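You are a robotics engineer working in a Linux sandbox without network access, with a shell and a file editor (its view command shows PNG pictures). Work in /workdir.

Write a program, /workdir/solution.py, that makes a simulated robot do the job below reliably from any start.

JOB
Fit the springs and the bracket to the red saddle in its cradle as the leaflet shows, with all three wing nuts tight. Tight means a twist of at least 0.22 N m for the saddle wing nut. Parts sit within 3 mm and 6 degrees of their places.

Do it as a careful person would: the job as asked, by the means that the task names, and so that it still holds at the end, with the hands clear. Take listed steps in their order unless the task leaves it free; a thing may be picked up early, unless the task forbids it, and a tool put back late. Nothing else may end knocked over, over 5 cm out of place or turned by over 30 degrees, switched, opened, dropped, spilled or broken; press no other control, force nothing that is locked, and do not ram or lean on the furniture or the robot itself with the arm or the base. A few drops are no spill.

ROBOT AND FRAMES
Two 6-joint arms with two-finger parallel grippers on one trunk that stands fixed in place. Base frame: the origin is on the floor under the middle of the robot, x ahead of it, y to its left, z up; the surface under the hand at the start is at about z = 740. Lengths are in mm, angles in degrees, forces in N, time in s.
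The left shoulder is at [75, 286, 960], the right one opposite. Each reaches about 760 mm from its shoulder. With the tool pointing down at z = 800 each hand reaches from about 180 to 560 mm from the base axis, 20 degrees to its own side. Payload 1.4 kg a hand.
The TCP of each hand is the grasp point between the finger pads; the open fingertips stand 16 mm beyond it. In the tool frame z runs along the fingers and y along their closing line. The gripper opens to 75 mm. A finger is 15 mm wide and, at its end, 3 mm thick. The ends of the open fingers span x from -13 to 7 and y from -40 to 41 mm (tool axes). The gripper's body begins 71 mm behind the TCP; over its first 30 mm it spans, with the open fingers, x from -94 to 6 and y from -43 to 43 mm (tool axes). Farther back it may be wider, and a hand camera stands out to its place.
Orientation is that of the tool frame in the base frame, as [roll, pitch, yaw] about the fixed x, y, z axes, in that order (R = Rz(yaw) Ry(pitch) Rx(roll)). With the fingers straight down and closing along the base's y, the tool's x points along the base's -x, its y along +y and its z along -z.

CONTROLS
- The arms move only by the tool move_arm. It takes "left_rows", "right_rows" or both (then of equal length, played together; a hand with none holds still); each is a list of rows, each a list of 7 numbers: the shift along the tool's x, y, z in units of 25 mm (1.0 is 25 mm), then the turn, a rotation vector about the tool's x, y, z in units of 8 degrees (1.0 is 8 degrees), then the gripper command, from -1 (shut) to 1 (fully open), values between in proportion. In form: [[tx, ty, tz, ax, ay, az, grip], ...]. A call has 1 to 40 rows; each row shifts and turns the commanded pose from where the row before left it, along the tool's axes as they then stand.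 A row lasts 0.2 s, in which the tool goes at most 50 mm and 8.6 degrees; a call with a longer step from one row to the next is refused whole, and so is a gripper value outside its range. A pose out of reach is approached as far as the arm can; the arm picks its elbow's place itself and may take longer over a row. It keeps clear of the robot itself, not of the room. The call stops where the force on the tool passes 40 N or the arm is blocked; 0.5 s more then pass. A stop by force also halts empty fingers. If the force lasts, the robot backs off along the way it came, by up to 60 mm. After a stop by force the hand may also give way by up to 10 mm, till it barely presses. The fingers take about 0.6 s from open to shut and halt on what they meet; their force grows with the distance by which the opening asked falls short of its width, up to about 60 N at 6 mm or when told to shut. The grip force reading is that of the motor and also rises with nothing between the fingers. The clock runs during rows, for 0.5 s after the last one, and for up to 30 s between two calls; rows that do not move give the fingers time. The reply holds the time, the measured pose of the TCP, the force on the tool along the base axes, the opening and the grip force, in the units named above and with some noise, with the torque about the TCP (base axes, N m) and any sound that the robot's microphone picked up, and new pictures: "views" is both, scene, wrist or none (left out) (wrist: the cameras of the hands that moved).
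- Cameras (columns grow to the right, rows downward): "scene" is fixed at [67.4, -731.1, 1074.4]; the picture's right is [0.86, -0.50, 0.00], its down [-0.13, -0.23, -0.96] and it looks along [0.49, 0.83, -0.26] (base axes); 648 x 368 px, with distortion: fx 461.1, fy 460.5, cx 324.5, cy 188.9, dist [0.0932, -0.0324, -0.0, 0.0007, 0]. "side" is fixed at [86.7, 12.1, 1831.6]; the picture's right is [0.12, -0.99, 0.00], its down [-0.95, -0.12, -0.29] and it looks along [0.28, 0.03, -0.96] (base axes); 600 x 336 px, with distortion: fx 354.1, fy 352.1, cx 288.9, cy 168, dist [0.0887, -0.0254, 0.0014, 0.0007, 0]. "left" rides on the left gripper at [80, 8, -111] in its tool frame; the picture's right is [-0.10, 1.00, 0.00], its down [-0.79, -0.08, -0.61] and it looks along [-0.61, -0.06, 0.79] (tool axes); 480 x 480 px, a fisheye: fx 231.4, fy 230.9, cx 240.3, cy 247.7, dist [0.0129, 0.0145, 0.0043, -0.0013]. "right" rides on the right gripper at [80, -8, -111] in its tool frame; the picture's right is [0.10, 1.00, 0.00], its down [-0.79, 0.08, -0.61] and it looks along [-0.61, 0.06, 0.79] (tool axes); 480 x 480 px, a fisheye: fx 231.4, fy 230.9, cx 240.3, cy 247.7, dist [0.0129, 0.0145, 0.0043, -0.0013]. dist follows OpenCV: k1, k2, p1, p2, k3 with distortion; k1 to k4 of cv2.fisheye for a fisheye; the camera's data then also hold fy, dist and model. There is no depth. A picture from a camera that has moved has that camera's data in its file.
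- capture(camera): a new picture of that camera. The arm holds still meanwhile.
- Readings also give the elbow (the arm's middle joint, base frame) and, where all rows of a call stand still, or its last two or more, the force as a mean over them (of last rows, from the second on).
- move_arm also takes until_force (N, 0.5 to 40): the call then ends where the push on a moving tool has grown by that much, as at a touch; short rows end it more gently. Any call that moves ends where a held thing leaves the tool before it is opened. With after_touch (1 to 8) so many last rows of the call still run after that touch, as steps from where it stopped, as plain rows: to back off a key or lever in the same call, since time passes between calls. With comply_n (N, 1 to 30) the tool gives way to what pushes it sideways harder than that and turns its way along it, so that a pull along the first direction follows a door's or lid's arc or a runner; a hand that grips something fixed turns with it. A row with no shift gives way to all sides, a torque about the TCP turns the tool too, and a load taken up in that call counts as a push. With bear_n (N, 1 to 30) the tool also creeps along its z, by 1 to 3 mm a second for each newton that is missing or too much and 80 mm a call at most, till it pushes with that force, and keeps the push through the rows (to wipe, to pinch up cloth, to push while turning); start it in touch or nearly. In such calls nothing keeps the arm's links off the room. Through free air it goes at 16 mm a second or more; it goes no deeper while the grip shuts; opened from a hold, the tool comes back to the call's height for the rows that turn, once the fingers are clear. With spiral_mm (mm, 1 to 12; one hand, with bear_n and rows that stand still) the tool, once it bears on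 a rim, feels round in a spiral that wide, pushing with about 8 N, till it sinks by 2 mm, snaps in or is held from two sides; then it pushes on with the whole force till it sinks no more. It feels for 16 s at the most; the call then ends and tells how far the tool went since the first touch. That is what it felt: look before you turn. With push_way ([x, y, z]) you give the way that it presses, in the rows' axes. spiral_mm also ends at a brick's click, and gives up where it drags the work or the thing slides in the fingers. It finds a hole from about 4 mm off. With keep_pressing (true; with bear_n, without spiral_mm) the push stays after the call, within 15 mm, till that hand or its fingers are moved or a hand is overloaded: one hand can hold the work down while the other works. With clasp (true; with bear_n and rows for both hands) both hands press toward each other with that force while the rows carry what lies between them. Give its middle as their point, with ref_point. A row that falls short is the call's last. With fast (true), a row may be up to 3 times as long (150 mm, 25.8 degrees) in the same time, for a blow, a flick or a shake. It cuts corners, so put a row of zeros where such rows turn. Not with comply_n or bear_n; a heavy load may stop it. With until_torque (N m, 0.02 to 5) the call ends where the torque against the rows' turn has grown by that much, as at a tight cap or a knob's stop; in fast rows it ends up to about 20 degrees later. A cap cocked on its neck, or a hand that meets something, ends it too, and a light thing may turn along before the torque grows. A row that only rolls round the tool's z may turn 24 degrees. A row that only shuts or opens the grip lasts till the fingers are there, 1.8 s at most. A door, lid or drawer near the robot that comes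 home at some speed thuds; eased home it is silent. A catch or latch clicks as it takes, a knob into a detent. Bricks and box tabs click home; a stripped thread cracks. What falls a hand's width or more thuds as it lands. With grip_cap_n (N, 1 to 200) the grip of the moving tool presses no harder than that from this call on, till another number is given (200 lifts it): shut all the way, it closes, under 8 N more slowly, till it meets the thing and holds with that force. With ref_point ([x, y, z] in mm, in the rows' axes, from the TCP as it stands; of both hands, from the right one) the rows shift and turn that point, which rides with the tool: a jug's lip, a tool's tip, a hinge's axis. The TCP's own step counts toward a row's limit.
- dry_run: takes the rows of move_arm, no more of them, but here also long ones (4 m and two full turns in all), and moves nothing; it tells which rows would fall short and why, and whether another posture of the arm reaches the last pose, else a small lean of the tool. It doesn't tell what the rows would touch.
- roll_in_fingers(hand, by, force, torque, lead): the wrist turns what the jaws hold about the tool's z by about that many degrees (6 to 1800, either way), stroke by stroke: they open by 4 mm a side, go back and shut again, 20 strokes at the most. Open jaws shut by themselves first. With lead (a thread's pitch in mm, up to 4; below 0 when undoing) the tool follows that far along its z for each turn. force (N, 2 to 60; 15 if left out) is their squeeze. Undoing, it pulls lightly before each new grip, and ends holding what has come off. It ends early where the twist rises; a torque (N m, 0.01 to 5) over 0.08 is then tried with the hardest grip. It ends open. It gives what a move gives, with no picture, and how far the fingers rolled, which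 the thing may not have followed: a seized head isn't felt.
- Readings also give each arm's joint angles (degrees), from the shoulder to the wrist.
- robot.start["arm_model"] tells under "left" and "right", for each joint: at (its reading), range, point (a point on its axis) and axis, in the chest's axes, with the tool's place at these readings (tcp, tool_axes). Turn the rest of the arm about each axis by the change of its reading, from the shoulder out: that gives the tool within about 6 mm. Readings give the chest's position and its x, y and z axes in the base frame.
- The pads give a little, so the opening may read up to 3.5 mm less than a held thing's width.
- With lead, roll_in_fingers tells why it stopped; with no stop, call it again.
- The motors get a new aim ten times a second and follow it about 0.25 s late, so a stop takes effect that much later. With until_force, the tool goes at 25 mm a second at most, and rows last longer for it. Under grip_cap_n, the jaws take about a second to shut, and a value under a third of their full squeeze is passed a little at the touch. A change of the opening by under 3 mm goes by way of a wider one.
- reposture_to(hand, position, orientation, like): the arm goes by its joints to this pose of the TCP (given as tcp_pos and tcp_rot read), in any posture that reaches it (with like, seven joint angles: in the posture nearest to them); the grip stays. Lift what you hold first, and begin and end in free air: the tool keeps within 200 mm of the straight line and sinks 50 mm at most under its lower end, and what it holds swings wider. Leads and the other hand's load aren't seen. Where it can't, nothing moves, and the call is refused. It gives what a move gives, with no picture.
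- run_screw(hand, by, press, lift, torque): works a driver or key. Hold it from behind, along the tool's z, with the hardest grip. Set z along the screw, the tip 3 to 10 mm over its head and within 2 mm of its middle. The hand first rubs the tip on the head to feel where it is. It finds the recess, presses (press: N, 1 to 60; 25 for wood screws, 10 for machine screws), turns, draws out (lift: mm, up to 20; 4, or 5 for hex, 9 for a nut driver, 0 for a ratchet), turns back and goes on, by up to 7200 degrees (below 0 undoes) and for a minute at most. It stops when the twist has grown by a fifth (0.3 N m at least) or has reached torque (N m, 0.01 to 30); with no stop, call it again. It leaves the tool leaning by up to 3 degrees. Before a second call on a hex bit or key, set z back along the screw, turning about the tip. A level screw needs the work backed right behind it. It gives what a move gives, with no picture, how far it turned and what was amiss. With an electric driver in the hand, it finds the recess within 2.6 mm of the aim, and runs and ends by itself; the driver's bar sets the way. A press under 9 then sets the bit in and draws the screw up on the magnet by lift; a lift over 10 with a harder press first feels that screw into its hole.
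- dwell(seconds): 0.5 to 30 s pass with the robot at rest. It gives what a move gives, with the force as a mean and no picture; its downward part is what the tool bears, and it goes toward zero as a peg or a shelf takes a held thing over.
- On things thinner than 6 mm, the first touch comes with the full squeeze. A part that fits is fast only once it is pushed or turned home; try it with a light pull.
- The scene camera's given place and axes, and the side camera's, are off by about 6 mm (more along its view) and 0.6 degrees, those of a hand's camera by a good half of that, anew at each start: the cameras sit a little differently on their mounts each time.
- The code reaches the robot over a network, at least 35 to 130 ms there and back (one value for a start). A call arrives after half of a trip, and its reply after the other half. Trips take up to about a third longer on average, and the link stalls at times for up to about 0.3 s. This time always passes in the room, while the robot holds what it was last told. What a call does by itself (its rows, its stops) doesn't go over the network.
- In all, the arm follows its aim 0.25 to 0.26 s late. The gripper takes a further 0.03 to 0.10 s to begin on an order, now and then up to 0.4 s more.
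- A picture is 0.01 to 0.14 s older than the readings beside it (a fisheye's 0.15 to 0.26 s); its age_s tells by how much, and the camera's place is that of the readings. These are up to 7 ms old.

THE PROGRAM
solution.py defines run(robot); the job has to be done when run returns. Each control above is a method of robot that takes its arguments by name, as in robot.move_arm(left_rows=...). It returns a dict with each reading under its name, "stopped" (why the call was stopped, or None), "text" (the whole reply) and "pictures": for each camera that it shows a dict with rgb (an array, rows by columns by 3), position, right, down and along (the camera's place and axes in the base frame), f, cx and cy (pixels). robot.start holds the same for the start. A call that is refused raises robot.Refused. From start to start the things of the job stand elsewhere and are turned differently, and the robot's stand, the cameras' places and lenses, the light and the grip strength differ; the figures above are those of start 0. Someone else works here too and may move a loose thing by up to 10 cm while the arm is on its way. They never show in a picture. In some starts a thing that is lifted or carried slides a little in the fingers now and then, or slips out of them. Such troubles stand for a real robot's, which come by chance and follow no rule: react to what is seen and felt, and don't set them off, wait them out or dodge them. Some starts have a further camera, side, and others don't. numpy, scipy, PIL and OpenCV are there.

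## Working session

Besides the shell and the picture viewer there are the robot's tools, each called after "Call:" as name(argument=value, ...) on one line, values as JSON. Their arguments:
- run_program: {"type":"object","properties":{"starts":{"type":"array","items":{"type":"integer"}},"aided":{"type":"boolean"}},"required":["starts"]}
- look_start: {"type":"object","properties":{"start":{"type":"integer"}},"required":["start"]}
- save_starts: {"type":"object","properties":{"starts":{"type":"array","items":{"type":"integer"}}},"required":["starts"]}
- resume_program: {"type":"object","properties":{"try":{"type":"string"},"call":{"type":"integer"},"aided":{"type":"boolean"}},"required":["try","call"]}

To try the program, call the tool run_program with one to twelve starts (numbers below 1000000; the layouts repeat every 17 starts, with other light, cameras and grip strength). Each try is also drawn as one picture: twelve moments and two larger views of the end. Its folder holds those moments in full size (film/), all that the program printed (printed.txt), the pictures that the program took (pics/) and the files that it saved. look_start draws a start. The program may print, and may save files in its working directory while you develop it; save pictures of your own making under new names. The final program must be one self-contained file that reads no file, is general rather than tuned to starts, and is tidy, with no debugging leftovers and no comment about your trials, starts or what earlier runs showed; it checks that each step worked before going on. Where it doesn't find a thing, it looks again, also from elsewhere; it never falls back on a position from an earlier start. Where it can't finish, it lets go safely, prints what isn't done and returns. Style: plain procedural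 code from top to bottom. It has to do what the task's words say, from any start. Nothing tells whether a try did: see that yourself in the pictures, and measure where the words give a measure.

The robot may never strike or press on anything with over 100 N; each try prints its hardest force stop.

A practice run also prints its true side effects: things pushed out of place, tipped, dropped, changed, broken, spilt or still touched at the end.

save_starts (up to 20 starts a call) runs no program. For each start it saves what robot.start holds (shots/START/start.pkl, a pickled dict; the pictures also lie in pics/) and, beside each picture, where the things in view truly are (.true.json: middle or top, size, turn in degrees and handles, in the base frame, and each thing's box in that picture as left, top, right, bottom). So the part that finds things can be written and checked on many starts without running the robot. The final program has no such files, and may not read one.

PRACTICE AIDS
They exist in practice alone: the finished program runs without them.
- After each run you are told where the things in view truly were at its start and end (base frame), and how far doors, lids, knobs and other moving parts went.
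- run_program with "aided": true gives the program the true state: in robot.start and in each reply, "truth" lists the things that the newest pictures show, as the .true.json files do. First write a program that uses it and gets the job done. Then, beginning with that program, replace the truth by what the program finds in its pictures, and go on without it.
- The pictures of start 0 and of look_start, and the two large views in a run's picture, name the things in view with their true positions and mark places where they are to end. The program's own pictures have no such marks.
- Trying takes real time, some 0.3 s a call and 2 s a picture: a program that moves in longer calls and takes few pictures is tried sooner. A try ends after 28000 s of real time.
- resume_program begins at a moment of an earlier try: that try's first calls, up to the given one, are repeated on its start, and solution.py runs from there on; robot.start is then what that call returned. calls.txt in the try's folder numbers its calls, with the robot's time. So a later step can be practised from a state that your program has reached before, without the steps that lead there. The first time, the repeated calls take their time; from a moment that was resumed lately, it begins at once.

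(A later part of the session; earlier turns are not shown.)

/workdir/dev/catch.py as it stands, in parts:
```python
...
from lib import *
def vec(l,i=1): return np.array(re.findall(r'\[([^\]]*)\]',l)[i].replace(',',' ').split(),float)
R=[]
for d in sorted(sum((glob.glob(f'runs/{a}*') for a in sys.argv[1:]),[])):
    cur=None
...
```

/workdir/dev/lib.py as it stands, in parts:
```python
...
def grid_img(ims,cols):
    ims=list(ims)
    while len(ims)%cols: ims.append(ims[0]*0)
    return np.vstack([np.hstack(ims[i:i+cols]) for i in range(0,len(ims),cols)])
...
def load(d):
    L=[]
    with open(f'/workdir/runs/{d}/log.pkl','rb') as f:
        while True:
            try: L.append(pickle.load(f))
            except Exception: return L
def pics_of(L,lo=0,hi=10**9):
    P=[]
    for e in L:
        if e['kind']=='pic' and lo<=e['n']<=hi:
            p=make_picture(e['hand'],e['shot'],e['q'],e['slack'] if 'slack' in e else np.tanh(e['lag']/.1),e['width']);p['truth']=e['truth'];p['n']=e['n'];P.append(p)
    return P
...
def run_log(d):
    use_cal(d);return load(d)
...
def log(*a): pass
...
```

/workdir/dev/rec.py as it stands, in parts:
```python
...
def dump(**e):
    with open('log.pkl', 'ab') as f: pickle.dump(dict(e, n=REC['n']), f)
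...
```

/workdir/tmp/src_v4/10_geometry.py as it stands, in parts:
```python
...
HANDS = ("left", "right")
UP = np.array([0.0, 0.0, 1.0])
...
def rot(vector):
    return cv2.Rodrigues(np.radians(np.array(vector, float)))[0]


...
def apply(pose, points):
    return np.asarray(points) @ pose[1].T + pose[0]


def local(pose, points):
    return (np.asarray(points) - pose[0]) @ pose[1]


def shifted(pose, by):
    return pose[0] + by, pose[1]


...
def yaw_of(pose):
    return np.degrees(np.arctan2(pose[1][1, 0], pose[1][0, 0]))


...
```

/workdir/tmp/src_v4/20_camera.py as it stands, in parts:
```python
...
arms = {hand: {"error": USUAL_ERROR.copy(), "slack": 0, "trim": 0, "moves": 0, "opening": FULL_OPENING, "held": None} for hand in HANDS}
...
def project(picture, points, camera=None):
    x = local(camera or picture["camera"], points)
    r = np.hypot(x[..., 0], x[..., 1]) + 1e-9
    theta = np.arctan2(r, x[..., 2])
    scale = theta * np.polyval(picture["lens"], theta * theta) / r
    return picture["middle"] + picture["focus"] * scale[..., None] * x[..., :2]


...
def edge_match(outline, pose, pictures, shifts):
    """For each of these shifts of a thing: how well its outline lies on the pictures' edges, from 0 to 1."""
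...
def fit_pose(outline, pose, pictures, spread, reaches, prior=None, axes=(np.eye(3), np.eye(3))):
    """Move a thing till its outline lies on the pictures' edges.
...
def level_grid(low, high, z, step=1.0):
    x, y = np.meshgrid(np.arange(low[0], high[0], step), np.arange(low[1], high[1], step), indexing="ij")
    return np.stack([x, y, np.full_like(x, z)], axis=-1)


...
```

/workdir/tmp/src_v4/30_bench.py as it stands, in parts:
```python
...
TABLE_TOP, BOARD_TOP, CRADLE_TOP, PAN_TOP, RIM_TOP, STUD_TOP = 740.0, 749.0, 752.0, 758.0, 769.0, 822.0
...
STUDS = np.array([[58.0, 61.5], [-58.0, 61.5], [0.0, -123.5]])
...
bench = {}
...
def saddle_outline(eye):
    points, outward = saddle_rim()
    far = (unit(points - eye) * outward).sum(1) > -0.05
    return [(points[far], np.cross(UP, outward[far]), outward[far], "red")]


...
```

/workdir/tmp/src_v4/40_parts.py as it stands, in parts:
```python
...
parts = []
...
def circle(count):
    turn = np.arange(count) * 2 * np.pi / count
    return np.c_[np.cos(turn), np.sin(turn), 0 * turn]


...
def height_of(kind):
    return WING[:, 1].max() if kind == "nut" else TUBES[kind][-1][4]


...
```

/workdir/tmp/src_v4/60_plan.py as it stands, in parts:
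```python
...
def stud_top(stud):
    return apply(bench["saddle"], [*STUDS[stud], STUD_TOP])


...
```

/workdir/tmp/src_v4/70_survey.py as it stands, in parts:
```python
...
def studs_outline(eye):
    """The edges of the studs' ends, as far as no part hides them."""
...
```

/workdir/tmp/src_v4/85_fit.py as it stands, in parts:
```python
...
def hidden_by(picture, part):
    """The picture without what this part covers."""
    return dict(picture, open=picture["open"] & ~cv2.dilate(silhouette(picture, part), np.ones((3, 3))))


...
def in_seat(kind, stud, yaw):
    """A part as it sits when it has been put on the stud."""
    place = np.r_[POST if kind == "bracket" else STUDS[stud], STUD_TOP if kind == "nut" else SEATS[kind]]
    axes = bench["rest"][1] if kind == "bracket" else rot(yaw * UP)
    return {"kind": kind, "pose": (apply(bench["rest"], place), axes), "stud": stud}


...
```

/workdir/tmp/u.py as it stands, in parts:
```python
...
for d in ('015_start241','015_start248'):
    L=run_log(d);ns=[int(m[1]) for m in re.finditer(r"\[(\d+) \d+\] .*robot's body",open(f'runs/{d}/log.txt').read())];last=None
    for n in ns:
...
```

View /workdir/tmp/a.png

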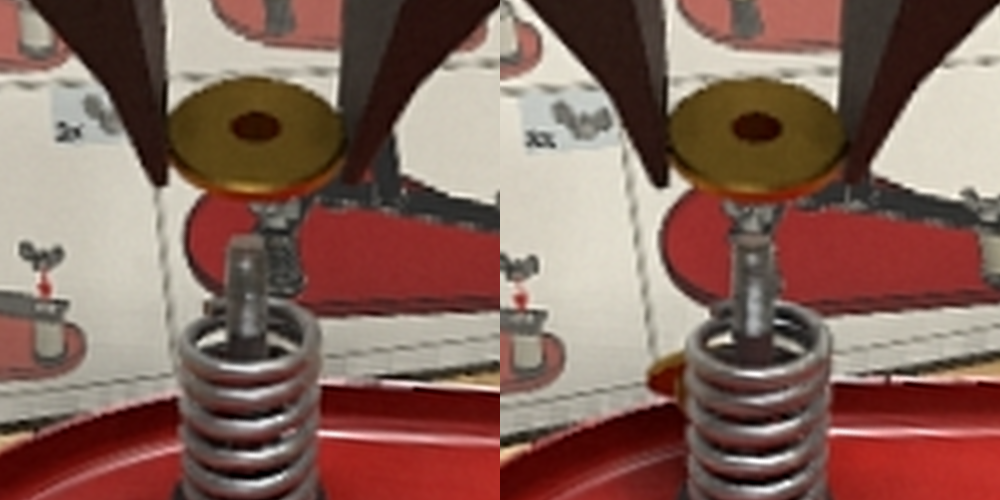

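```bash
cd /workdir; cat src/45_finding.py; grep -n "^def " src/20_camera.py src/40_parts.py; sed -n '/^def fit_pose/,/^def [a-z_]*(.*$/p;' src/20_camera.py | head -5
```

```text
# ---------------------------------------------------------------- finding parts in pictures

# Each kind's map of evidence, and how much a wood-like look counts against it: steel mirrors the wood.
LOOKS = {"pad": (0, 0.4), "cup": (1, 0.3), "spring": (3, 0.8), "spacer": (2, 0.15), "washer": (2, 1.0),
         "nut": (2, 0.12), "bracket": (3, 1.0), "any": (3, 1.0)}
LEAST_AREA = {"pad": 150, "cup": 50, "spring": 250, "spacer": 200, "washer": 50, "nut": 40}
PATCH_STEP = 1.5


def evidence(picture):
    """Maps that are positive where the picture shows something black, brass, steel or any of these,
    negative where it shows the wood or the saddle, and zero where the background is unknown."""
    if "evidence" not in picture:
        size = picture["open"].shape
        pixels = np.stack(np.meshgrid(np.arange(1.5, size[1], 4), np.arange(1.5, size[0], 4)), axis=-1)
        ground = height_at(on_level(picture, pixels, TABLE_TOP + 5))
        tall = cv2.dilate(bench["heights"], np.ones((19, 19)))
        for z in np.arange(TABLE_TOP, picture["camera"][0][2], 25):
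            ground[height_at(on_level(picture, pixels, z), tall) > max(z, RIM_TOP + 2)] = 0
        ground = cv2.resize(ground, size[::-1], interpolation=cv2.INTER_NEAREST)
        pan = cv2.resize(np.float32(height_at(on_level(picture, pixels, RIM_TOP)) == PAN_TOP), size[::-1]) > 0.9
        known = cv2.erode(picture["open"] * (ground > 0), np.ones((5, 5))) > 0
        light = cv2.dilate(ground, np.ones((15, 15))) > TABLE_TOP
        shades = np.log(picture["smooth"] / np.float32(255 * 128) + 0.04)
        warmth, green = shades @ np.float32([1, 0, -1]), shades @ np.float32([-0.7, 1, -0.3])
        maps = np.zeros((*size, 4), np.float32)
        for region in (known & light, known & ~light):
            wood = region & (ground < PAN_TOP) & (green > -0.15)
            if wood.sum() > 500:
                greener = green[region] - np.median(green[wood])
                odd = np.maximum(1 - warmth[region] / np.median(warmth[wood]), 0) / 0.25 + greener / 0.04 - 1.3
                odd = np.where(pan[region], np.maximum(odd, green[region] / 0.1 + 2.7), odd)
                black = (np.median(shades[wood, 1]) - shades[region, 1] - 0.45) / 0.15
                brass = (greener - 0.075) / 0.025
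                looks = np.c_[np.maximum(black, -0.3), brass, np.minimum(-brass, np.maximum(-black, 0.4)), odd]
                maps[region] = np.minimum(looks, odd[:, None])
        picture["evidence"] = np.int16(100 * np.clip(maps, -1, 1))
        for stud in range(3):
            explain([picture], {"kind": "stud", "pose": (stud_top(stud), np.eye(3))})
    return picture["evidence"]


def likeness(picture, kind, points):
    value = sample(evidence(picture), project(picture, points))[..., LOOKS[kind][0]] / np.float32(100)
    return np.maximum(value, LOOKS[kind][1] * value)


def silhouette(picture, part):
    mask = np.zeros_like(picture["open"])
    pixels = np.int32(np.clip(project(picture, apply(part["pose"], skin(part["kind"], 0.8))) + 0.5, 0, len(mask) - 1))
    mask[pixels[:, 1], pixels[:, 0]] = 1
    return cv2.morphologyEx(mask, cv2.MORPH_CLOSE, np.ones((3, 3)))


def explain(pictures, part):
    """Take a known part out of the pictures' evidence."""
    for picture in pictures:
        maps, covered = evidence(picture), cv2.dilate(silhouette(picture, part), np.ones((5, 5))) > 0
        maps[covered & (maps[..., 3] > 0)] = 0


def best_views(pictures, place, count=6):
    """The nearest pictures that show the place, from as many sides as can be."""
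    ring = place + 20 * circle(12)
    sights = np.array([place - picture["camera"][0] for picture in pictures])
    shown = np.array([(likeness(picture, "any", ring) != 0).mean() for picture in pictures])
    merit, chosen = (shown > 0.3) * shown / np.linalg.norm(sights, axis=1), []
    while len(chosen) < count and merit.max() > 0:
        chosen.append(merit.argmax())
        merit *= np.minimum(1, 0.6 + angle(sights, sights[chosen[-1]]) / 50)
        merit[chosen[-1]] = 0
    return [pictures[i] for i in chosen]


@cache
def attitudes(kind):
    """The orientations in which a loose part may lie, the upright ones first."""
    found = []
    for tilt in np.arange(0, 91 if kind in TWO_WAY else 181, 22.5):
        for heading in np.linspace(0, 360, int(15.5 * np.sin(np.radians(tilt))) + 1, endpoint=False):
            found += [rot(heading * UP) @ rot([0, tilt, 0]) @ rot(spin * UP)
                      for spin in range(0, 180, 180 if kind != "nut" else 30 if tilt else 15)]
    return np.array(found)


@cache
def filling(kind):
    """Points all through a part, a little short of its surface."""
    points = np.moveaxis(np.mgrid[-21:21.1:1.2, -21:21.1:1.2, 1:height_of(kind):1.3], 0, 3).reshape(-1, 3)
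    return points[solid(kind, points[:, None] + 0.35 * np.vstack([np.eye(3), -np.eye(3)])).all(1)]


def resting_heights(bodies, spots):
    """How high the middle of each body lies when it is lowered onto the bench at each spot."""
    ground = height_at(spots.mean(0) + level_grid([-64, -64], [65, 65], 0), bench["ground"])
    if np.ptp(ground) == 0:
        return np.tile(ground.max() - bodies[..., 2].min(1), (len(spots), 1))
    cells = np.int32(np.round(bodies[..., :2])) @ [129, 1]
    return np.array([(ground.ravel()[cells + start] - bodies[..., 2]).max(1)
                     for start in np.int32(np.round(spots - spots.mean(0))[:, :2] + 64) @ [129, 1]])


def match_shape(kind, place, views, turns, reach):
    """For each spot within reach of the place and each orientation: where the part's middle would
    rest, and the area of its silhouette that looks like it."""
    centre = UP * height_of(kind) / 2
    flat = level_grid(place[:2] - reach, place[:2] + reach + 1, 0, 2.0).reshape(-1, 3)
    heights = resting_heights((skin(kind, 5) - centre) @ np.swapaxes(turns, 1, 2), flat)
    spots = np.float32(flat[:, None] + (heights[..., None] if reach else place[2]) * UP)
    bodies = np.float32(filling(kind) - centre) @ np.float32(np.swapaxes(turns, 1, 2))
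    half, origin = int(np.linalg.norm(bodies[0], axis=1).max() * 1.15 / PATCH_STEP) + 1, spots.mean((0, 1), float)
    gain = 0.0
    for view in views:
        sight = origin - view["camera"][0]
        axes = swing(UP, sight)

        def cells(offsets, limit):
            u, v, depth = np.moveaxis(offsets @ np.float32(axes / [PATCH_STEP, PATCH_STEP, np.linalg.norm(sight)]), 2, 0)
            row, column = (np.int32(np.clip(w / (1 + depth), -limit, limit) + (limit + 0.5)) for w in (u, v))
            return row * (2 * limit + 1) + column

        side = PATCH_STEP * (half + reach)
        patch = likeness(view, kind, origin + level_grid([-side] * 2, [side + 1] * 2, 0, PATCH_STEP) @ axes.T)
        shapes = np.zeros((len(turns), (2 * half + 1) ** 2), np.float32)
        np.put_along_axis(shapes, cells(bodies, half), 1, axis=1)
        windows = np.lib.stride_tricks.sliding_window_view(patch, (2 * half + 1,) * 2).reshape(-1, shapes.shape[1])
        gain = gain + np.take_along_axis(windows @ shapes.T, cells(spots - np.float32(origin), reach), axis=0)
    return spots, gain * PATCH_STEP ** 2 / len(views)


def tilt_of(part):
    tilt = angle(part["pose"][1][:, 2], UP)
    return min(tilt, 180 - tilt) if part["kind"] in TWO_WAY else tilt


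def toppled(kind, pose, floor):
    """The pose in which the part comes to rest on a level floor."""
    if angle(pose[1][:, 2], UP) < 30:
        return np.r_[pose[0][:2], floor], swing(pose[1][:, 2], UP) @ pose[1]
    centre, turn = UP * height_of(kind) / 2, pose[1]
    body = skin(kind, 3) - centre
    for step in np.repeat([4, 2, 1], [12, 3, 3]):
        turn = max([turn] + [rot(step * way) @ turn for way in circle(12)], key=lambda t: (body @ t[2]).min())
    return np.r_[apply(pose, centre)[:2], floor - (body @ turn[2]).min()] - turn @ centre, turn


def refine(kind, pose, views, floor=None):
    """The part fitted to the edges in the pictures: at rest on a level floor, or else leaning on a step."""
    spread = [3, 3, 1.5, 10, 10, 10]
    if floor:
        pose, spread = toppled(kind, pose, floor), [3, 3, 1e-3, 1e-3, 1e-3, 10]
    pose, support = fit_pose(partial(part_outline, kind), pose, views, spread, [5, 4, 3, 2, 1.5])
    if kind in TWO_WAY and pose[1][2, 2] < 0:
        pose = compose(pose, (height_of(kind) * UP, rot([180, 0, 0])))
    return {"kind": kind, "pose": pose, "support": support, "floor": floor}


def likely_area(part, views):
    return match_shape(part["kind"], middle(part), views, part["pose"][1][None], 0)[1].item()


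def prior(part):
    """How likely a part is to lie like this: it has to rest on the bench, and most stand upright."""
    body = apply(part["pose"], skin(part["kind"], 3))
    gaps = body[:, 2] - height_at(body)
    feet = np.float32(body[gaps < 2.5, :2])
    if len(feet) < 3 or cv2.pointPolygonTest(cv2.convexHull(feet), middle(part)[:2], True) < -2:
        return 0.7
    return np.interp(tilt_of(part), [0.1, 1, 125, 150], [1.2, 1, 1, 0.8])


def coiled(tube, views):
    """Whether the brightness swings along the side of a tube: a spring's coils show, the spacer is smooth."""
    swings = []
    for view in views:
        facing = circle(48)[np.argsort(circle(48) @ local(tube["pose"], view["camera"][0]))[-14:]]
        lines = apply(tube["pose"], 11 * facing[:, None] + np.arange(3, 37)[:, None] * UP)
        shades = np.log(colours(view, project(view, lines))[..., 2] + 0.1).mean(0)
        swings.append(np.median(np.abs(shades[6:] - 2 * shades[3:-3] + shades[:-6])))
    return np.percentile(swings, 70) > 0.033


def identify(place, kinds, pictures):
    """The part, of one of these kinds, that the pictures show near the place, or None."""
    views, guesses, found = best_views(pictures, place), [], []
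    for kind in kinds if len(views) > 1 else ():
        turns = attitudes(kind)
        spots, gain = match_shape(kind, place, views, turns, 14)
        stances = np.digitize(angle(turns[:, :, 2], UP), [1, 60, 120, 179])
        for stance in set(stances):
            spot, turn = np.unravel_index((gain * (stances == stance)).argmax(), gain.shape)
            pose = spots[spot, turn] - turns[turn][:, 2] * height_of(kind) / 2, turns[turn]
            guesses.append((gain[spot, turn] * (1 + 0.2 * (stance == 0)), kind, pose))
    guesses.sort(key=lambda guess: -guess[0])
    for gain, kind, pose in guesses[:7]:
        if gain > max(50, 0.7 * guesses[0][0]):
            body = apply(pose, skin(kind, 3))
            ground = height_at(body, bench["ground"])
            gaps = body[:, 2] - ground
            floors = [ground[gaps.argmin()]]
            if np.ptp(height_at(body[gaps < gaps.min() + 12, None] + 2 * circle(4))) > 1:
                floors.append(None)
            found += [refine(kind, pose, views, floor) for floor in floors]
    for part in found:
        if part["kind"] in ("spring", "spacer"):
            kind = "spring" if coiled(part, views) else "spacer"
            part.update(refine(kind, part["pose"], views, part["floor"]))
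        part["area"] = likely_area(part, views)
        part["merit"] = part["area"] * (0.3 + part["support"]) * prior(part)
    best = max(found, key=lambda part: part["merit"], default=None)
    return best if best and best["support"] > 0.17 and best["area"] > LEAST_AREA[best["kind"]] else None


def find_bracket(pictures):
    """A list with the bracket, empty if the pictures don't show it."""
    grid = level_grid(bench["frame"][0][:2] - 280, bench["frame"][0][:2] + [300, 600], TABLE_TOP + PLATE_THICKNESS, 4.0)
    votes, seen = np.zeros(grid.shape[:2]), 0.05
    for picture in pictures:
        odd = likeness(picture, "bracket", grid)
        weight = (200 / np.linalg.norm(grid - picture["camera"][0], axis=2)) ** 4
        votes, seen = votes + weight * odd, seen + weight * (odd != 0)
    pose = place_shape(PLATE, votes / seen, grid, 0.55)
    if pose is None:
        return []
    part = refine("bracket", pose, best_views(pictures, pose[0] + TABLE_TOP * UP, 3), TABLE_TOP)
    return [dict(part, checked=False)] if part["support"] > 0.25 else []


def find_parts(pictures, kinds, near=None):
    """All the parts of these kinds that the pictures show, anywhere or near a place."""
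    flat = apply(bench["frame"], level_grid([TABLE_FRONT, -620], [TABLE_BACK, 440], 0, 3.0))
    flat[..., 2] = height_at(flat)
    layers = np.array([flat + z * UP for z in (3, 12, 38)])
    untried, found = np.tile((flat[..., 2] > 0) & (flat[..., 2] <= PAN_TOP), (3, 1, 1)), []
    if near is not None:
        untried &= np.linalg.norm((flat - near)[..., :2], axis=2) < 130
    while untried.any():
        places, votes, seen = layers[untried], 0.0, 0.3
        for picture in pictures:
            odd = likeness(picture, "any", places)
            weight = 200 / np.linalg.norm(places - picture["camera"][0], axis=1)
            votes, seen = votes + weight ** 2 * odd, seen + weight ** 2 * (odd != 0)
        filled = np.zeros(untried.shape, np.float32)
        filled[untried] = np.maximum(votes / seen, 0) * (seen > 1)
        untried &= filled > 0
        mass = cv2.GaussianBlur(np.moveaxis(filled, 0, 2), (0, 0), 2.5)
        if mass.max() < 0.12:
            break
        row, column, layer = np.unravel_index(mass.argmax(), mass.shape)
        place = layers[layer, row, column]
        part = identify(place, kinds, pictures)
        untried &= np.linalg.norm(layers - place, axis=3) > 12
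        if part:
            found.append(part)
            explain(pictures, part)
    return found


src/20_camera.py:20:def true_stand(hand, error):
src/20_camera.py:25:def true_tool(hand, q, slack, error):
src/20_camera.py:31:def true_mount(hand, error):
src/20_camera.py:35:def project(picture, points, camera=None):
src/20_camera.py:43:def lens_rays(picture, pixels):
src/20_camera.py:53:def on_level(picture, pixels, z):
src/20_camera.py:59:def sample(image, pixels, method=cv2.INTER_LINEAR):
src/20_camera.py:67:def colours(picture, pixels, method=cv2.INTER_LINEAR):
src/20_camera.py:71:def open_view(picture):
src/20_camera.py:88:def locate_picture(picture):
src/20_camera.py:96:def make_picture(hand, shot, q, slack, width):
src/20_camera.py:110:def polyline(corners, spacing):
src/20_camera.py:121:def pictured_edges(outline, pose, pictures):
src/20_camera.py:136:def edge_strength(picture, along, normal, channel, pixels):
src/20_camera.py:148:def find_edges(picture, pixels, normal, gauge, reach):
src/20_camera.py:160:def edge_match(outline, pose, pictures, shifts):
src/20_camera.py:170:def fit_pose(outline, pose, pictures, spread, reaches, prior=None, axes=(np.eye(3), np.eye(3))):
src/20_camera.py:197:def spot(outline, pose, centre, picture, reach, give, sag=False):
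src/20_camera.py:218:def finger_outline(width):
src/20_camera.py:230:def fingertips_seen(pictures):
src/20_camera.py:240:def level_grid(low, high, z, step=1.0):
src/20_camera.py:245:def bench_features(picture):
src/20_camera.py:262:def match_features(pictures):
src/20_camera.py:278:def calibrate(pictures, matches, scales, surface=None):
src/40_parts.py:26:def within(polygon, u, v):
src/40_parts.py:34:def solid(kind, points):
src/40_parts.py:48:def circle(count):
src/40_parts.py:54:def skin(kind, spacing):
src/40_parts.py:74:def height_of(kind):
src/40_parts.py:78:def hole_of(kind):
src/40_parts.py:83:def middle(part):
src/40_parts.py:87:def part_outline(kind, eye):
src/40_parts.py:131:def map_obstacles(without=(0, 0), wary=False):
def fit_pose(outline, pose, pictures, spread, reaches, prior=None, axes=(np.eye(3), np.eye(3))):
    """Move a thing till its outline lies on the pictures' edges.

    outline(eye) gives the outline in the thing's frame. spread tells how far the thing may shift
    and turn from the prior pose, along and about the given axes. Returns the pose and the share of the
```

```bash
cd /workdir; sed -n '/^# -.*outline/,$p' src/20_camera.py | head -130; sed -n '/^def toppled/,$p' src/40_parts.py
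```

```text
# ---------------------------------------------------------------- fitting outlines to pictures
# An outline is a list of (points, tangents, outward directions, channel). The channel tells that
# the thing is "dark", "grey" or "red" against its surroundings; with "colour" any change counts as an edge.
# The picture is averaged along each tangent, so that long ones blur a spring's coils away.

def polyline(corners, spacing):
    """Evenly spread points along a line through the corners, and their tangents."""
    corners = np.array(corners, float)
    points, tangents = [], []
    for a, b in zip(corners, corners[1:]):
        n = max(1, int(round(np.linalg.norm(b - a) / spacing)))
        points.append(a + (np.arange(n)[:, None] + 0.5) / n * (b - a))
        tangents.append(np.tile(unit(b - a), (n, 1)))
    return np.vstack(points), np.vstack(tangents)


def pictured_edges(outline, pose, pictures):
    """For each piece of the outline in each picture: the picture, the points, their pixels, how these
    move with the points, the outward normals there, and a gauge of the edges' strength."""
    for picture in pictures:
        for points, tangents, outward, channel in outline(local(pose, picture["camera"][0])):
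            if len(points):
                points = apply(pose, points)
                pixels = project(picture, points[:, None] + np.vstack([np.zeros(3), 0.05 * np.eye(3)]))
                slope = (pixels[:, 1:] - pixels[:, :1]) / 0.05
                along, out = (np.einsum("ni,nij->nj", way @ pose[1].T, slope) for way in (tangents, outward))
                normal = unit(along[:, ::-1] * [1, -1])
                normal *= np.where((out * normal).sum(1, keepdims=True) < 0, -1, 1)
                yield picture, points, pixels[:, :1], slope, normal, partial(edge_strength, picture, along, normal, channel)


def edge_strength(picture, along, normal, channel, pixels):
    inner, outer = (sum(colours(picture, pixels + (side * normal + way * along)[:, None], cv2.INTER_CUBIC)
                        for way in (-1, 0, 1)) / 3 for side in (-0.5, 0.5))
    if channel == "red":
        return (inner - outer) @ [1.5, -2.5, 0.8]
    if channel == "grey":
        return np.log((outer + 0.1) / (inner + 0.1)) @ [1, 0, -1]
    if channel == "dark":
        return np.log((outer @ [0.5, 0.5, 0] + 0.3) / (inner @ [0.5, 0.5, 0] + 0.3))
    return np.linalg.norm(inner - outer, axis=2) / (inner.mean((1, 2))[:, None] + 0.3)


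def find_edges(picture, pixels, normal, gauge, reach):
    """For each pixel: how far off its edge lies along the normal, and how strong it is."""
    offsets = np.arange(-reach - 1, reach + 1.01, 0.5)
    line = pixels + offsets[:, None] * normal[:, None]
    drop, visible = gauge(line[:, 1:-1]), sample(picture["open"], line, cv2.INTER_NEAREST)
    before, peak, after = drop[:, :-2], drop[:, 1:-1], drop[:, 2:]
    merit = np.where((peak >= before) & (peak > after), np.maximum(peak, 0), 0) * visible[:, :-4] * visible[:, 4:]
    best = (np.arange(len(pixels)), (np.sqrt(merit) * np.exp(-0.5 * (offsets[2:-2] / reach) ** 2)).argmax(1))
    fine = 0.25 * (before[best] - after[best]) / np.minimum(before[best] - 2 * peak[best] + after[best], -1e-6)
    return offsets[2:-2][best[1]] + np.clip(fine, -0.25, 0.25), np.where(visible[:, len(offsets) // 2] > 0, merit[best], np.nan)


def edge_match(outline, pose, pictures, shifts):
    """For each of these shifts of a thing: how well its outline lies on the pictures' edges, from 0 to 1."""
    found, total = np.zeros(len(shifts)), 0
    for picture, _, pixels, slope, _, gauge in pictured_edges(outline, pose, pictures):
        moved = pixels + shifts @ slope
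        visible = sample(cv2.erode(picture["open"], np.ones((3, 3))), moved, cv2.INTER_NEAREST)
        found, total = found + (np.sqrt(np.clip(gauge(moved) / 0.3, 0, 1)) * visible).sum(0), total + visible.sum(0)
    return found / np.maximum(total, 20)


def fit_pose(outline, pose, pictures, spread, reaches, prior=None, axes=(np.eye(3), np.eye(3))):
    """Move a thing till its outline lies on the pictures' edges.

    outline(eye) gives the outline in the thing's frame. spread tells how far the thing may shift
    and turn from the prior pose, along and about the given axes. Returns the pose and the share of the
    visible outline that lies on an edge."""
    prior = prior or pose
    hold = block_diag(*axes).T / np.array(spread, float)[:, None]
    support = 0.0
    for reach in reaches:
        rows, misses = [hold], [hold @ np.r_[prior[0] - pose[0], rotvec(prior[1] @ pose[1].T)]]
        found = total = 0
        for picture, points, pixels, slope, normal, gauge in pictured_edges(outline, pose, pictures):
            miss, strength = find_edges(picture, pixels, normal, gauge, reach)
            slope = np.einsum("nij,nj->ni", slope, normal)
            trust = np.clip(np.nan_to_num(strength) / 0.12 - 0.15, 0, 1)
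            weight = trust / np.sqrt(1 + (miss / (0.3 * reach)) ** 2) / (0.4 * reach)
            rows.append(weight[:, None] * np.c_[slope, np.radians(np.cross(points - pose[0], slope))])
            misses.append(weight * miss)
            found += (np.sqrt(trust) * np.exp(-miss ** 2)).sum()
            total += np.isfinite(strength).sum()
        step = np.linalg.lstsq(np.vstack(rows), np.concatenate(misses), rcond=None)[0]
        pose = pose[0] + step[:3], rot(step[3:]) @ pose[1]
        support = found / max(total, 20)
    return pose, support


def spot(outline, pose, centre, picture, reach, give, sag=False):
    """Find a thing in one picture, within reach of where it is expected: (pose, support).

    give tells how far it may have turned about its own axes. One picture doesn't tell the distance,
    so the thing is taken to be about as high as expected; with sag, it may have slid down."""
    centre = apply(pose, centre)
    axes = swing(UP, centre - picture["camera"][0])
    shifts = level_grid([-reach] * 2, [reach + 0.1] * 2, 0, 0.75).reshape(-1, 3) @ axes.T
    best = (edge_match(outline, pose, [picture], shifts) - 0.12 * (shifts ** 2).sum(1) / reach ** 2).argmax()
    found, own = shifted(pose, shifts[best]), local(pose, centre)
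    for reaches in ([4, 3, 2], [2, 1.5]):
        found, support = fit_pose(outline, found, [picture], [2, 2, 1e-3, *give], reaches, (found[0], pose[1]), (axes, pose[1]))
        slides = np.outer(np.arange(-15, 15, 0.2), axes[:, 2])
        x, y, z = (apply(found, own) + slides - centre).T
        cost = x * x + y * y + np.where(sag & (z < 0), 3 * np.log(1 + z * z / 2), (3 - 1.5 * sag) * z * z)
        found = shifted(found, slides[cost.argmin()])
    return found, support


# ---------------------------------------------------------------- self-calibration

def finger_outline(width):
    outline = []
    for side in (-1, 1):
        corners = np.array([(-35, 0.95, -18), (-15.8, 0.65, 4.5), (-6.3, 0.15, TIP), (5.5, 0.15, TIP),
                            (5.5, 2.83, TIP), (5.65, 6.25, -4)])
        corners[:, 1] = side * (corners[:, 1] + width / 2)
        points, tangents = polyline(corners, 2.0)
        outward = side * np.cross(tangents, [-0.6, 0, 0.8])
        outline.append((points, tangents, outward, "dark"))
    return outline


def fingertips_seen(pictures):
    """Where the middle between the open fingertips lies in the frame of their hand's camera."""
    bare = dict(pictures[0], camera=MOUNT[pictures[0]["hand"]], open=np.ones_like(pictures[0]["open"]),
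                smooth=np.sort([picture["smooth"] for picture in pictures], axis=0)[int(0.7 * len(pictures))])
    outline = finger_outline(FULL_OPENING)
```

```bash
cd /workdir; export OMP_NUM_THREADS=1 OPENBLAS_NUM_THREADS=1; df -h . | tail -1; cat > dev/mk_sad.py <<'E'
# collects the pictures in which the saddle was located, with the rest pose of that moment
import sys,re;sys.path.insert(0,'dev')
from lib import *
def vec(l,i=1): return np.array(re.findall(r'\[([^\]]*)\]',l)[i].replace(',',' ').split(),float)
for d in sorted(sum((glob.glob(f'runs/{a}*') for a in sys.argv[1:]),[])):
    d=d[5:];L=run_log(d);P={e['n']:e for e in L if e['kind']=='pic'};S=[e for e in L if e['kind']=='state'];out=[]
    lines=open(f'runs/{d}/log.txt').readlines()
    for i,l in enumerate(lines):
        if 'PUT ON' in l: kind,stud=l.split()[4:6]
        if '  saddle' in l:
            n=int(l[1:].split()[0]);st=[s for s in S if s['n']<n][-1]
            if '  spot' in lines[i-1] and 'TRUE' in lines[i-1]:
                out.append(dict(what='put',n=n,kind=kind,stud=int(stud),pics=[P[n]],state=st,miss=vec(lines[i-1],-1),logged=vec(l)))
            elif '  saddle' not in lines[i-1] and '  spot' not in lines[i-1]:
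                out.append(dict(what='look',n=n,kind=kind,stud=int(stud),pics=[P[k] for k in P if n-4<=k<=n],state=st))
    pickle.dump((dict(bench,heights=0,ground=0,near=0,wide=0,blocks=0),{h:arms[h]['error'] for h in HANDS},out),open(f'tmp/sad_{d}.pkl','wb'));print(d,len(out))
E
python dev/mk_sad.py 014 015 | tr '\n' ' '
cat > dev/t_sad.py <<'E'
import sys,re;sys.path.insert(0,'dev')
from lib import *
import lib
KIND={'rubber pad':'pad','coil spring':'spring','nose spacer':'spacer','spring cup':'cup','saddle bracket':'bracket','saddle washer':'washer','saddle wing nut':'nut'}
def true_stud(T,s):
    guess=stud_top(s)
    for t in T:
        if t['name']=='rubber pad' and np.hypot(*(t['centre']-guess)[:2])<9 and t['centre'][2]<767: return np.array(t['centre'][:2]),1
    for t in T:
        if t['name']=='red saddle': return (t['centre']+rot(((t['yaw']+45)%90-45)*UP)@[STUDS[s][0],STUDS[s][1]+1.3,0])[:2],0
    return None,0
def outline(eye): return saddle_outline(eye)+studs_outline(eye)
exec(open(sys.argv[2]).read())
R=[]
for f in sorted(glob.glob('tmp/sad_*.pkl'))[int(sys.argv[1])::2]:
    b,err,E=pickle.load(open(f,'rb'));bench.update(b);home=b['rest'];begin(home)
    for h in HANDS: arms[h]['error']=err[h]
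    for e in E:
        parts[:]=e['state']['parts'];bench.update(e['state']['bench']);P=pics_of(e['pics']);T=P[-1]['truth'];ts,good=true_stud(T,e['stud'])
        if e['what']=='look': parts.append(in_seat(e['kind'],e['stud'],0))
        else:
            p=P[0];c=apply(p['tool'],[0,0,10]);t=min((t for t in T if KIND.get(t['name'])==e['kind']),key=lambda t:np.linalg.norm(t['centre']-c))
            ax=rot([15,0,0]) if e['kind']=='bracket' else rot(t['tilt']*p['tool'][1][:,1]*-1)
            P=[hidden_by(p,dict(kind=e['kind'],pose=(t['centre']-e['miss']-ax@[0,-22.5*(e['kind']=='bracket'),height_of(e['kind'])/2],ax)))]
        poses=variants(e,P,home)
        if ts is not None: R.append((f[8:-4],e['n'],e['what'],e['kind'],e['stud'],good,[ts-apply(q,[*STUDS[e['stud']],STUD_TOP])[:2]-(e['miss'][:2] if e['what']=='put' else 0) for q in poses]))
pickle.dump(R,open(f'tmp/sadr{sys.argv[1]}.pkl','wb'))
E
cat > dev/r_sad.py <<'E'
import pickle,numpy as np
np.set_printoptions(suppress=True,precision=2,linewidth=200)
R=sum((pickle.load(open(f'tmp/sadr{i}.pkl','rb')) for i in (0,1)),[])
G=[r for r in R if r[2]=='put' and r[3]!='bracket' and r[3]!='nut'];E=np.array([r[6] for r in G])
for v in range(E.shape[1]):
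    print(v,len(G),'mean',E[:,v].mean(0),'sd',E[:,v].std(0),'pct',np.percentile(np.hypot(*E[:,v].T),[50,90,97,100]),' '.join('%s %s'%(k,np.sqrt((E[[r[3]==k for r in G],v]**2).mean(0)).round(1)) for k in('pad','spring','cup','washer')))
    print('   ',[(G[i][0][9:],G[i][1],G[i][3]+str(G[i][4]),*E[i,v].round(1)) for i in np.argsort(-np.hypot(*E[:,v].T))[:5]])
G=[r for r in R if r[2]=='look' and r[5]];E=np.array([r[6] for r in G])
for run in {r[0] for r in G}: i=[r[0]==run for r in G];E[i]-=E[i].mean(0)
print('look sd',E.std(0).tolist(),np.abs(E).max(0).round(1).tolist())
E
cat > tmp/v1.py <<'E'
def begin(home): pass
def variants(e,P,home):
    sp=[1,1,.5,1e-3,1e-3,.3] if e['what']=='put' else [2,2,1e-3,1e-3,1e-3,1]
    out=[fit_pose(outline,bench['rest'],P,sp,[6,4,2,1.5])[0],home]
    sh=level_grid([-7,-7],[7.1,7.1],0,.7).reshape(-1,3)
    m=edge_match(outline,home,P,sh);st=shifted(home,sh[(m-.001*(sh**2).sum(1)).argmax()])
    out.append(fit_pose(outline,st,P,[2,2,.5,1e-3,1e-3,.7],[6,4,2,1.5],home)[0])
    out.append(fit_pose(outline,home,P,[2,2,.5,1e-3,1e-3,.7],[12,9,6,4,2,1.5],home)[0])
    out.append(fit_pose(outline,home,P,[2,2,1.5,1e-3,1e-3,.7],[12,9,6,4,2,1.5],home)[0])
    return out
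E
cat > dev/sad.sh <<'E'
export OMP_NUM_THREADS=1 OPENBLAS_NUM_THREADS=1; python dev/t_sad.py 0 $1 & python dev/t_sad.py 1 $1; wait; python dev/r_sad.py
E
time bash dev/sad.sh tmp/v1.py
```

```text
/dev/vda        252G   11G   71G  13% /
014_start222 2 014_start223 2 014_start224 2 014_start226 7 014_start227 2 014_start228 2 014_start229 3 014_start230 3 014_start232 0 014_start233 2 014_start236 2 015_start238 30 015_start239 18 015_start240 33 015_start241 8 015_start242 29 015_start244 36 015_start246 31 015_start247 28 015_start248 14 015_start250 37 015_start253 27 015_start254 27 0 137 mean [-0.6   0.18] sd [1.33 1.2 ] pct [1.44 2.89 3.96 5.69] pad [1.2 1.1] spring [1.4 1.4] cup [2.4 1.1] washer [1.1 1.3]
    [('239', 456, 'cup0', np.float64(-5.6), np.float64(1.1)), ('239', 472, 'cup0', np.float64(-4.9), np.float64(1.8)), ('239', 441, 'cup0', np.float64(-4.8), np.float64(1.2)), ('239', 541, 'cup0', np.float64(-4.3), np.float64(1.0)), ('250', 379, 'pad2', np.float64(-3.9), np.float64(-0.5))]
1 137 mean [-0.08 -0.05] sd [1.48 1.35] pct [1.67 3.17 3.91 5.  ] pad [1.3 1.2] spring [1.7 1.5] cup [1.4 1.3] washer [1.5 1.6]
    [('250', 407, 'spring0', np.float64(4.5), np.float64(2.1)), ('253', 306, 'spacer2', np.float64(-3.6), np.float64(-2.3)), ('253', 550, 'washer2', np.float64(-1.6), np.float64(3.7)), ('244', 609, 'washer2', np.float64(-3.0), np.float64(2.6)), ('244', 618, 'washer2', np.float64(-3.0), np.float64(2.6))]
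2 137 mean [-0.62 -0.04] sd [1.47 1.65] pct [1.47 3.09 6.24 9.02] pad [2.1 2. ] spring [1.2 1.3] cup [1.3 1. ] washer [1.2 1.7]
    [('250', 85, 'pad0', np.float64(-5.2), np.float64(-7.3)), ('250', 131, 'pad0', np.float64(5.7), np.float64(4.9)), ('250', 77, 'pad0', np.float64(-4.2), np.float64(-5.9)), ('250', 94, 'pad0', np.float64(-5.7), np.float64(-2.8)), ('240', 129, 'pad1', np.float64(2.6), np.float64(5.7))]
3 137 mean [-0.46  0.05] sd [1.22 1.28] pct [1.45 2.65 3.73 5.49] pad [1.4 1.3] spring [1.4 1.5] cup [1.3 0.9] washer [1.1 1.4]
    [('250', 379, 'pad2', np.float64(-5.3), np.float64(-1.3)), ('250', 407, 'spring0', np.float64(3.6), np.float64(3.5)), ('250', 131, 'pad0', np.float64(3.8), np.float64(3.1)), ('244', 272, 'spring1', np.float64(-0.8), np.float64(3.7)), ('240', 701, 'washer2', np.float64(-0.5), np.float64(-3.7))]
4 137 mean [-0.5   0.04] sd [1.21 1.31] pct [1.46 2.65 3.88 5.14] pad [1.4 1.3] spring [1.4 1.5] cup [1.3 0.9] washer [1.1 1.5]
    [('250', 379, 'pad2', np.float64(-5.0), np.float64(-1.1)), ('250', 131, 'pad0', np.float64(3.5), np.float64(2.7)), ('250', 407, 'spring0', np.float64(3.2), np.float64(3.0)), ('240', 129, 'pad1', np.float64(1.9), np.float64(3.5)), ('240', 146, 'pad1', np.float64(3.5), np.float64(1.7))]
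look sd [[0.7174860832851879, 0.7667191895829818], [1.3954315183210917, 1.0497428320796716], [0.9035338913475488, 0.921240363331404], [0.7519586159481534, 0.7603155132093149], [0.7356860060963485, 0.733088376675884]] [[2.6, 2.6], [3.7, 2.4], [4.9, 3.9], [2.5, 2.5], [2.3, 2.7]]
real	0m40.194s
user	1m18.552s
sys	0m0.363s
```

```bash
cd /workdir; export OMP_NUM_THREADS=1 OPENBLAS_NUM_THREADS=1; sed -i 's/\*E\[i,v\].round(1))/*E[i,v].round(1).tolist())/' dev/r_sad.py; cat > dev/v_sad.py <<'E'
import sys,re;sys.path.insert(0,'dev')
from lib import *
def outline(eye): return saddle_outline(eye)+studs_outline(eye)
exec(open(sys.argv[1]).read());v=int(sys.argv[2]);ims=[]
for a in sys.argv[3:]:
    r,n=a.split(':');b,err,E=pickle.load(open(glob.glob(f'tmp/sad_*{r}.pkl')[0],'rb'));bench.update(b);home=b['rest'];begin(home)
    for h in HANDS: arms[h]['error']=err[h]
    e=[e for e in E if e['n']==int(n)][0];parts[:]=e['state']['parts'];bench.update(e['state']['bench']);P=pics_of(e['pics']);p=P[0];q=variants(e,P,home)[v]
    sc=1.7;im=cv2.resize(np.ascontiguousarray(p['rgb'][:300,:,::-1]),None,fx=sc,fy=sc,interpolation=cv2.INTER_CUBIC)
    for pts,*_ in outline(local(q,p['camera'][0])):
        for u in project(p,apply(q,pts)): cv2.circle(im,tuple(np.int32((u+.5)*sc)),1,(0,255,0),-1)
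    cv2.putText(im,a,(2,14),0,.5,(255,255,0));ims.append(im);T=[t for t in p['truth'] if t['name']=='red saddle']
    print(a,e['kind'],e['stud'],'part miss',e.get('miss'),'saddle',T and (T[0]['centre'],T[0]['yaw']),'est',apply(q,[0,-1.3,0]),round(yaw_of(q),1),'home',apply(home,[0,-1.3,0]),round(yaw_of(home),1),p['q'].round())
cv2.imwrite('tmp/a.png',grid_img(ims,2))
E
rm -f tmp/a.png; python dev/v_sad.py tmp/v1.py 3 250:379 250:407 250:131 240:129 244:272 240:701
```

```text
250:379 pad 2 part miss [-1. -1. -1.] saddle ([515.0, 39.0, 789.0], -91.0) est [517.98  40.18   0.28] -0.3 home [516.73  39.87  -0.  ] 0.2 [ 26.  31. 100.  10.   0.   0.]
250:407 spring 0 part miss [-5. -4. -1.] saddle ([516.0, 39.0, 789.0], -90.0) est [518.06  38.17   0.07] 0.6 home [516.73  39.87  -0.  ] 0.2 [38. 69. 26. 42. -2. -2.]
250:131 pad 0 part miss [-4. -2. -4.] saddle ([515.0, 39.0, 789.0], -90.0) est [515.74  37.35  -0.72] 0.5 home [516.73  39.87  -0.  ] 0.2 [ 39.  49.  86. -23.  -2.  -1.]
240:129 pad 1 part miss [-3. -2.  0.] saddle ([516.0, 89.0, 789.0], -90.0) est [517.15  89.09  -1.26] -0.2 home [516.79  90.69  -0.  ] 0.6 [ 46.  43.  89. -10. -18. -14.]
244:272 spring 1 part miss [ 0. -3.  0.] saddle ([465.0, 189.0, 789.0], -90.0) est [465.69 188.41  -0.03] 0.0 home [465.33 189.63  -0.  ] 0.3 [-13.  19. 104.  52.   5.  78.]
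240:701 washer 2 part miss [-4.  2.  0.] saddle ([515.0, 89.0, 789.0], -91.0) est [518.34  90.94  -0.2 ] -0.4 home [516.79  90.69  -0.  ] 0.6 [ 19.  45.  80.  30. -52. -67.]
```

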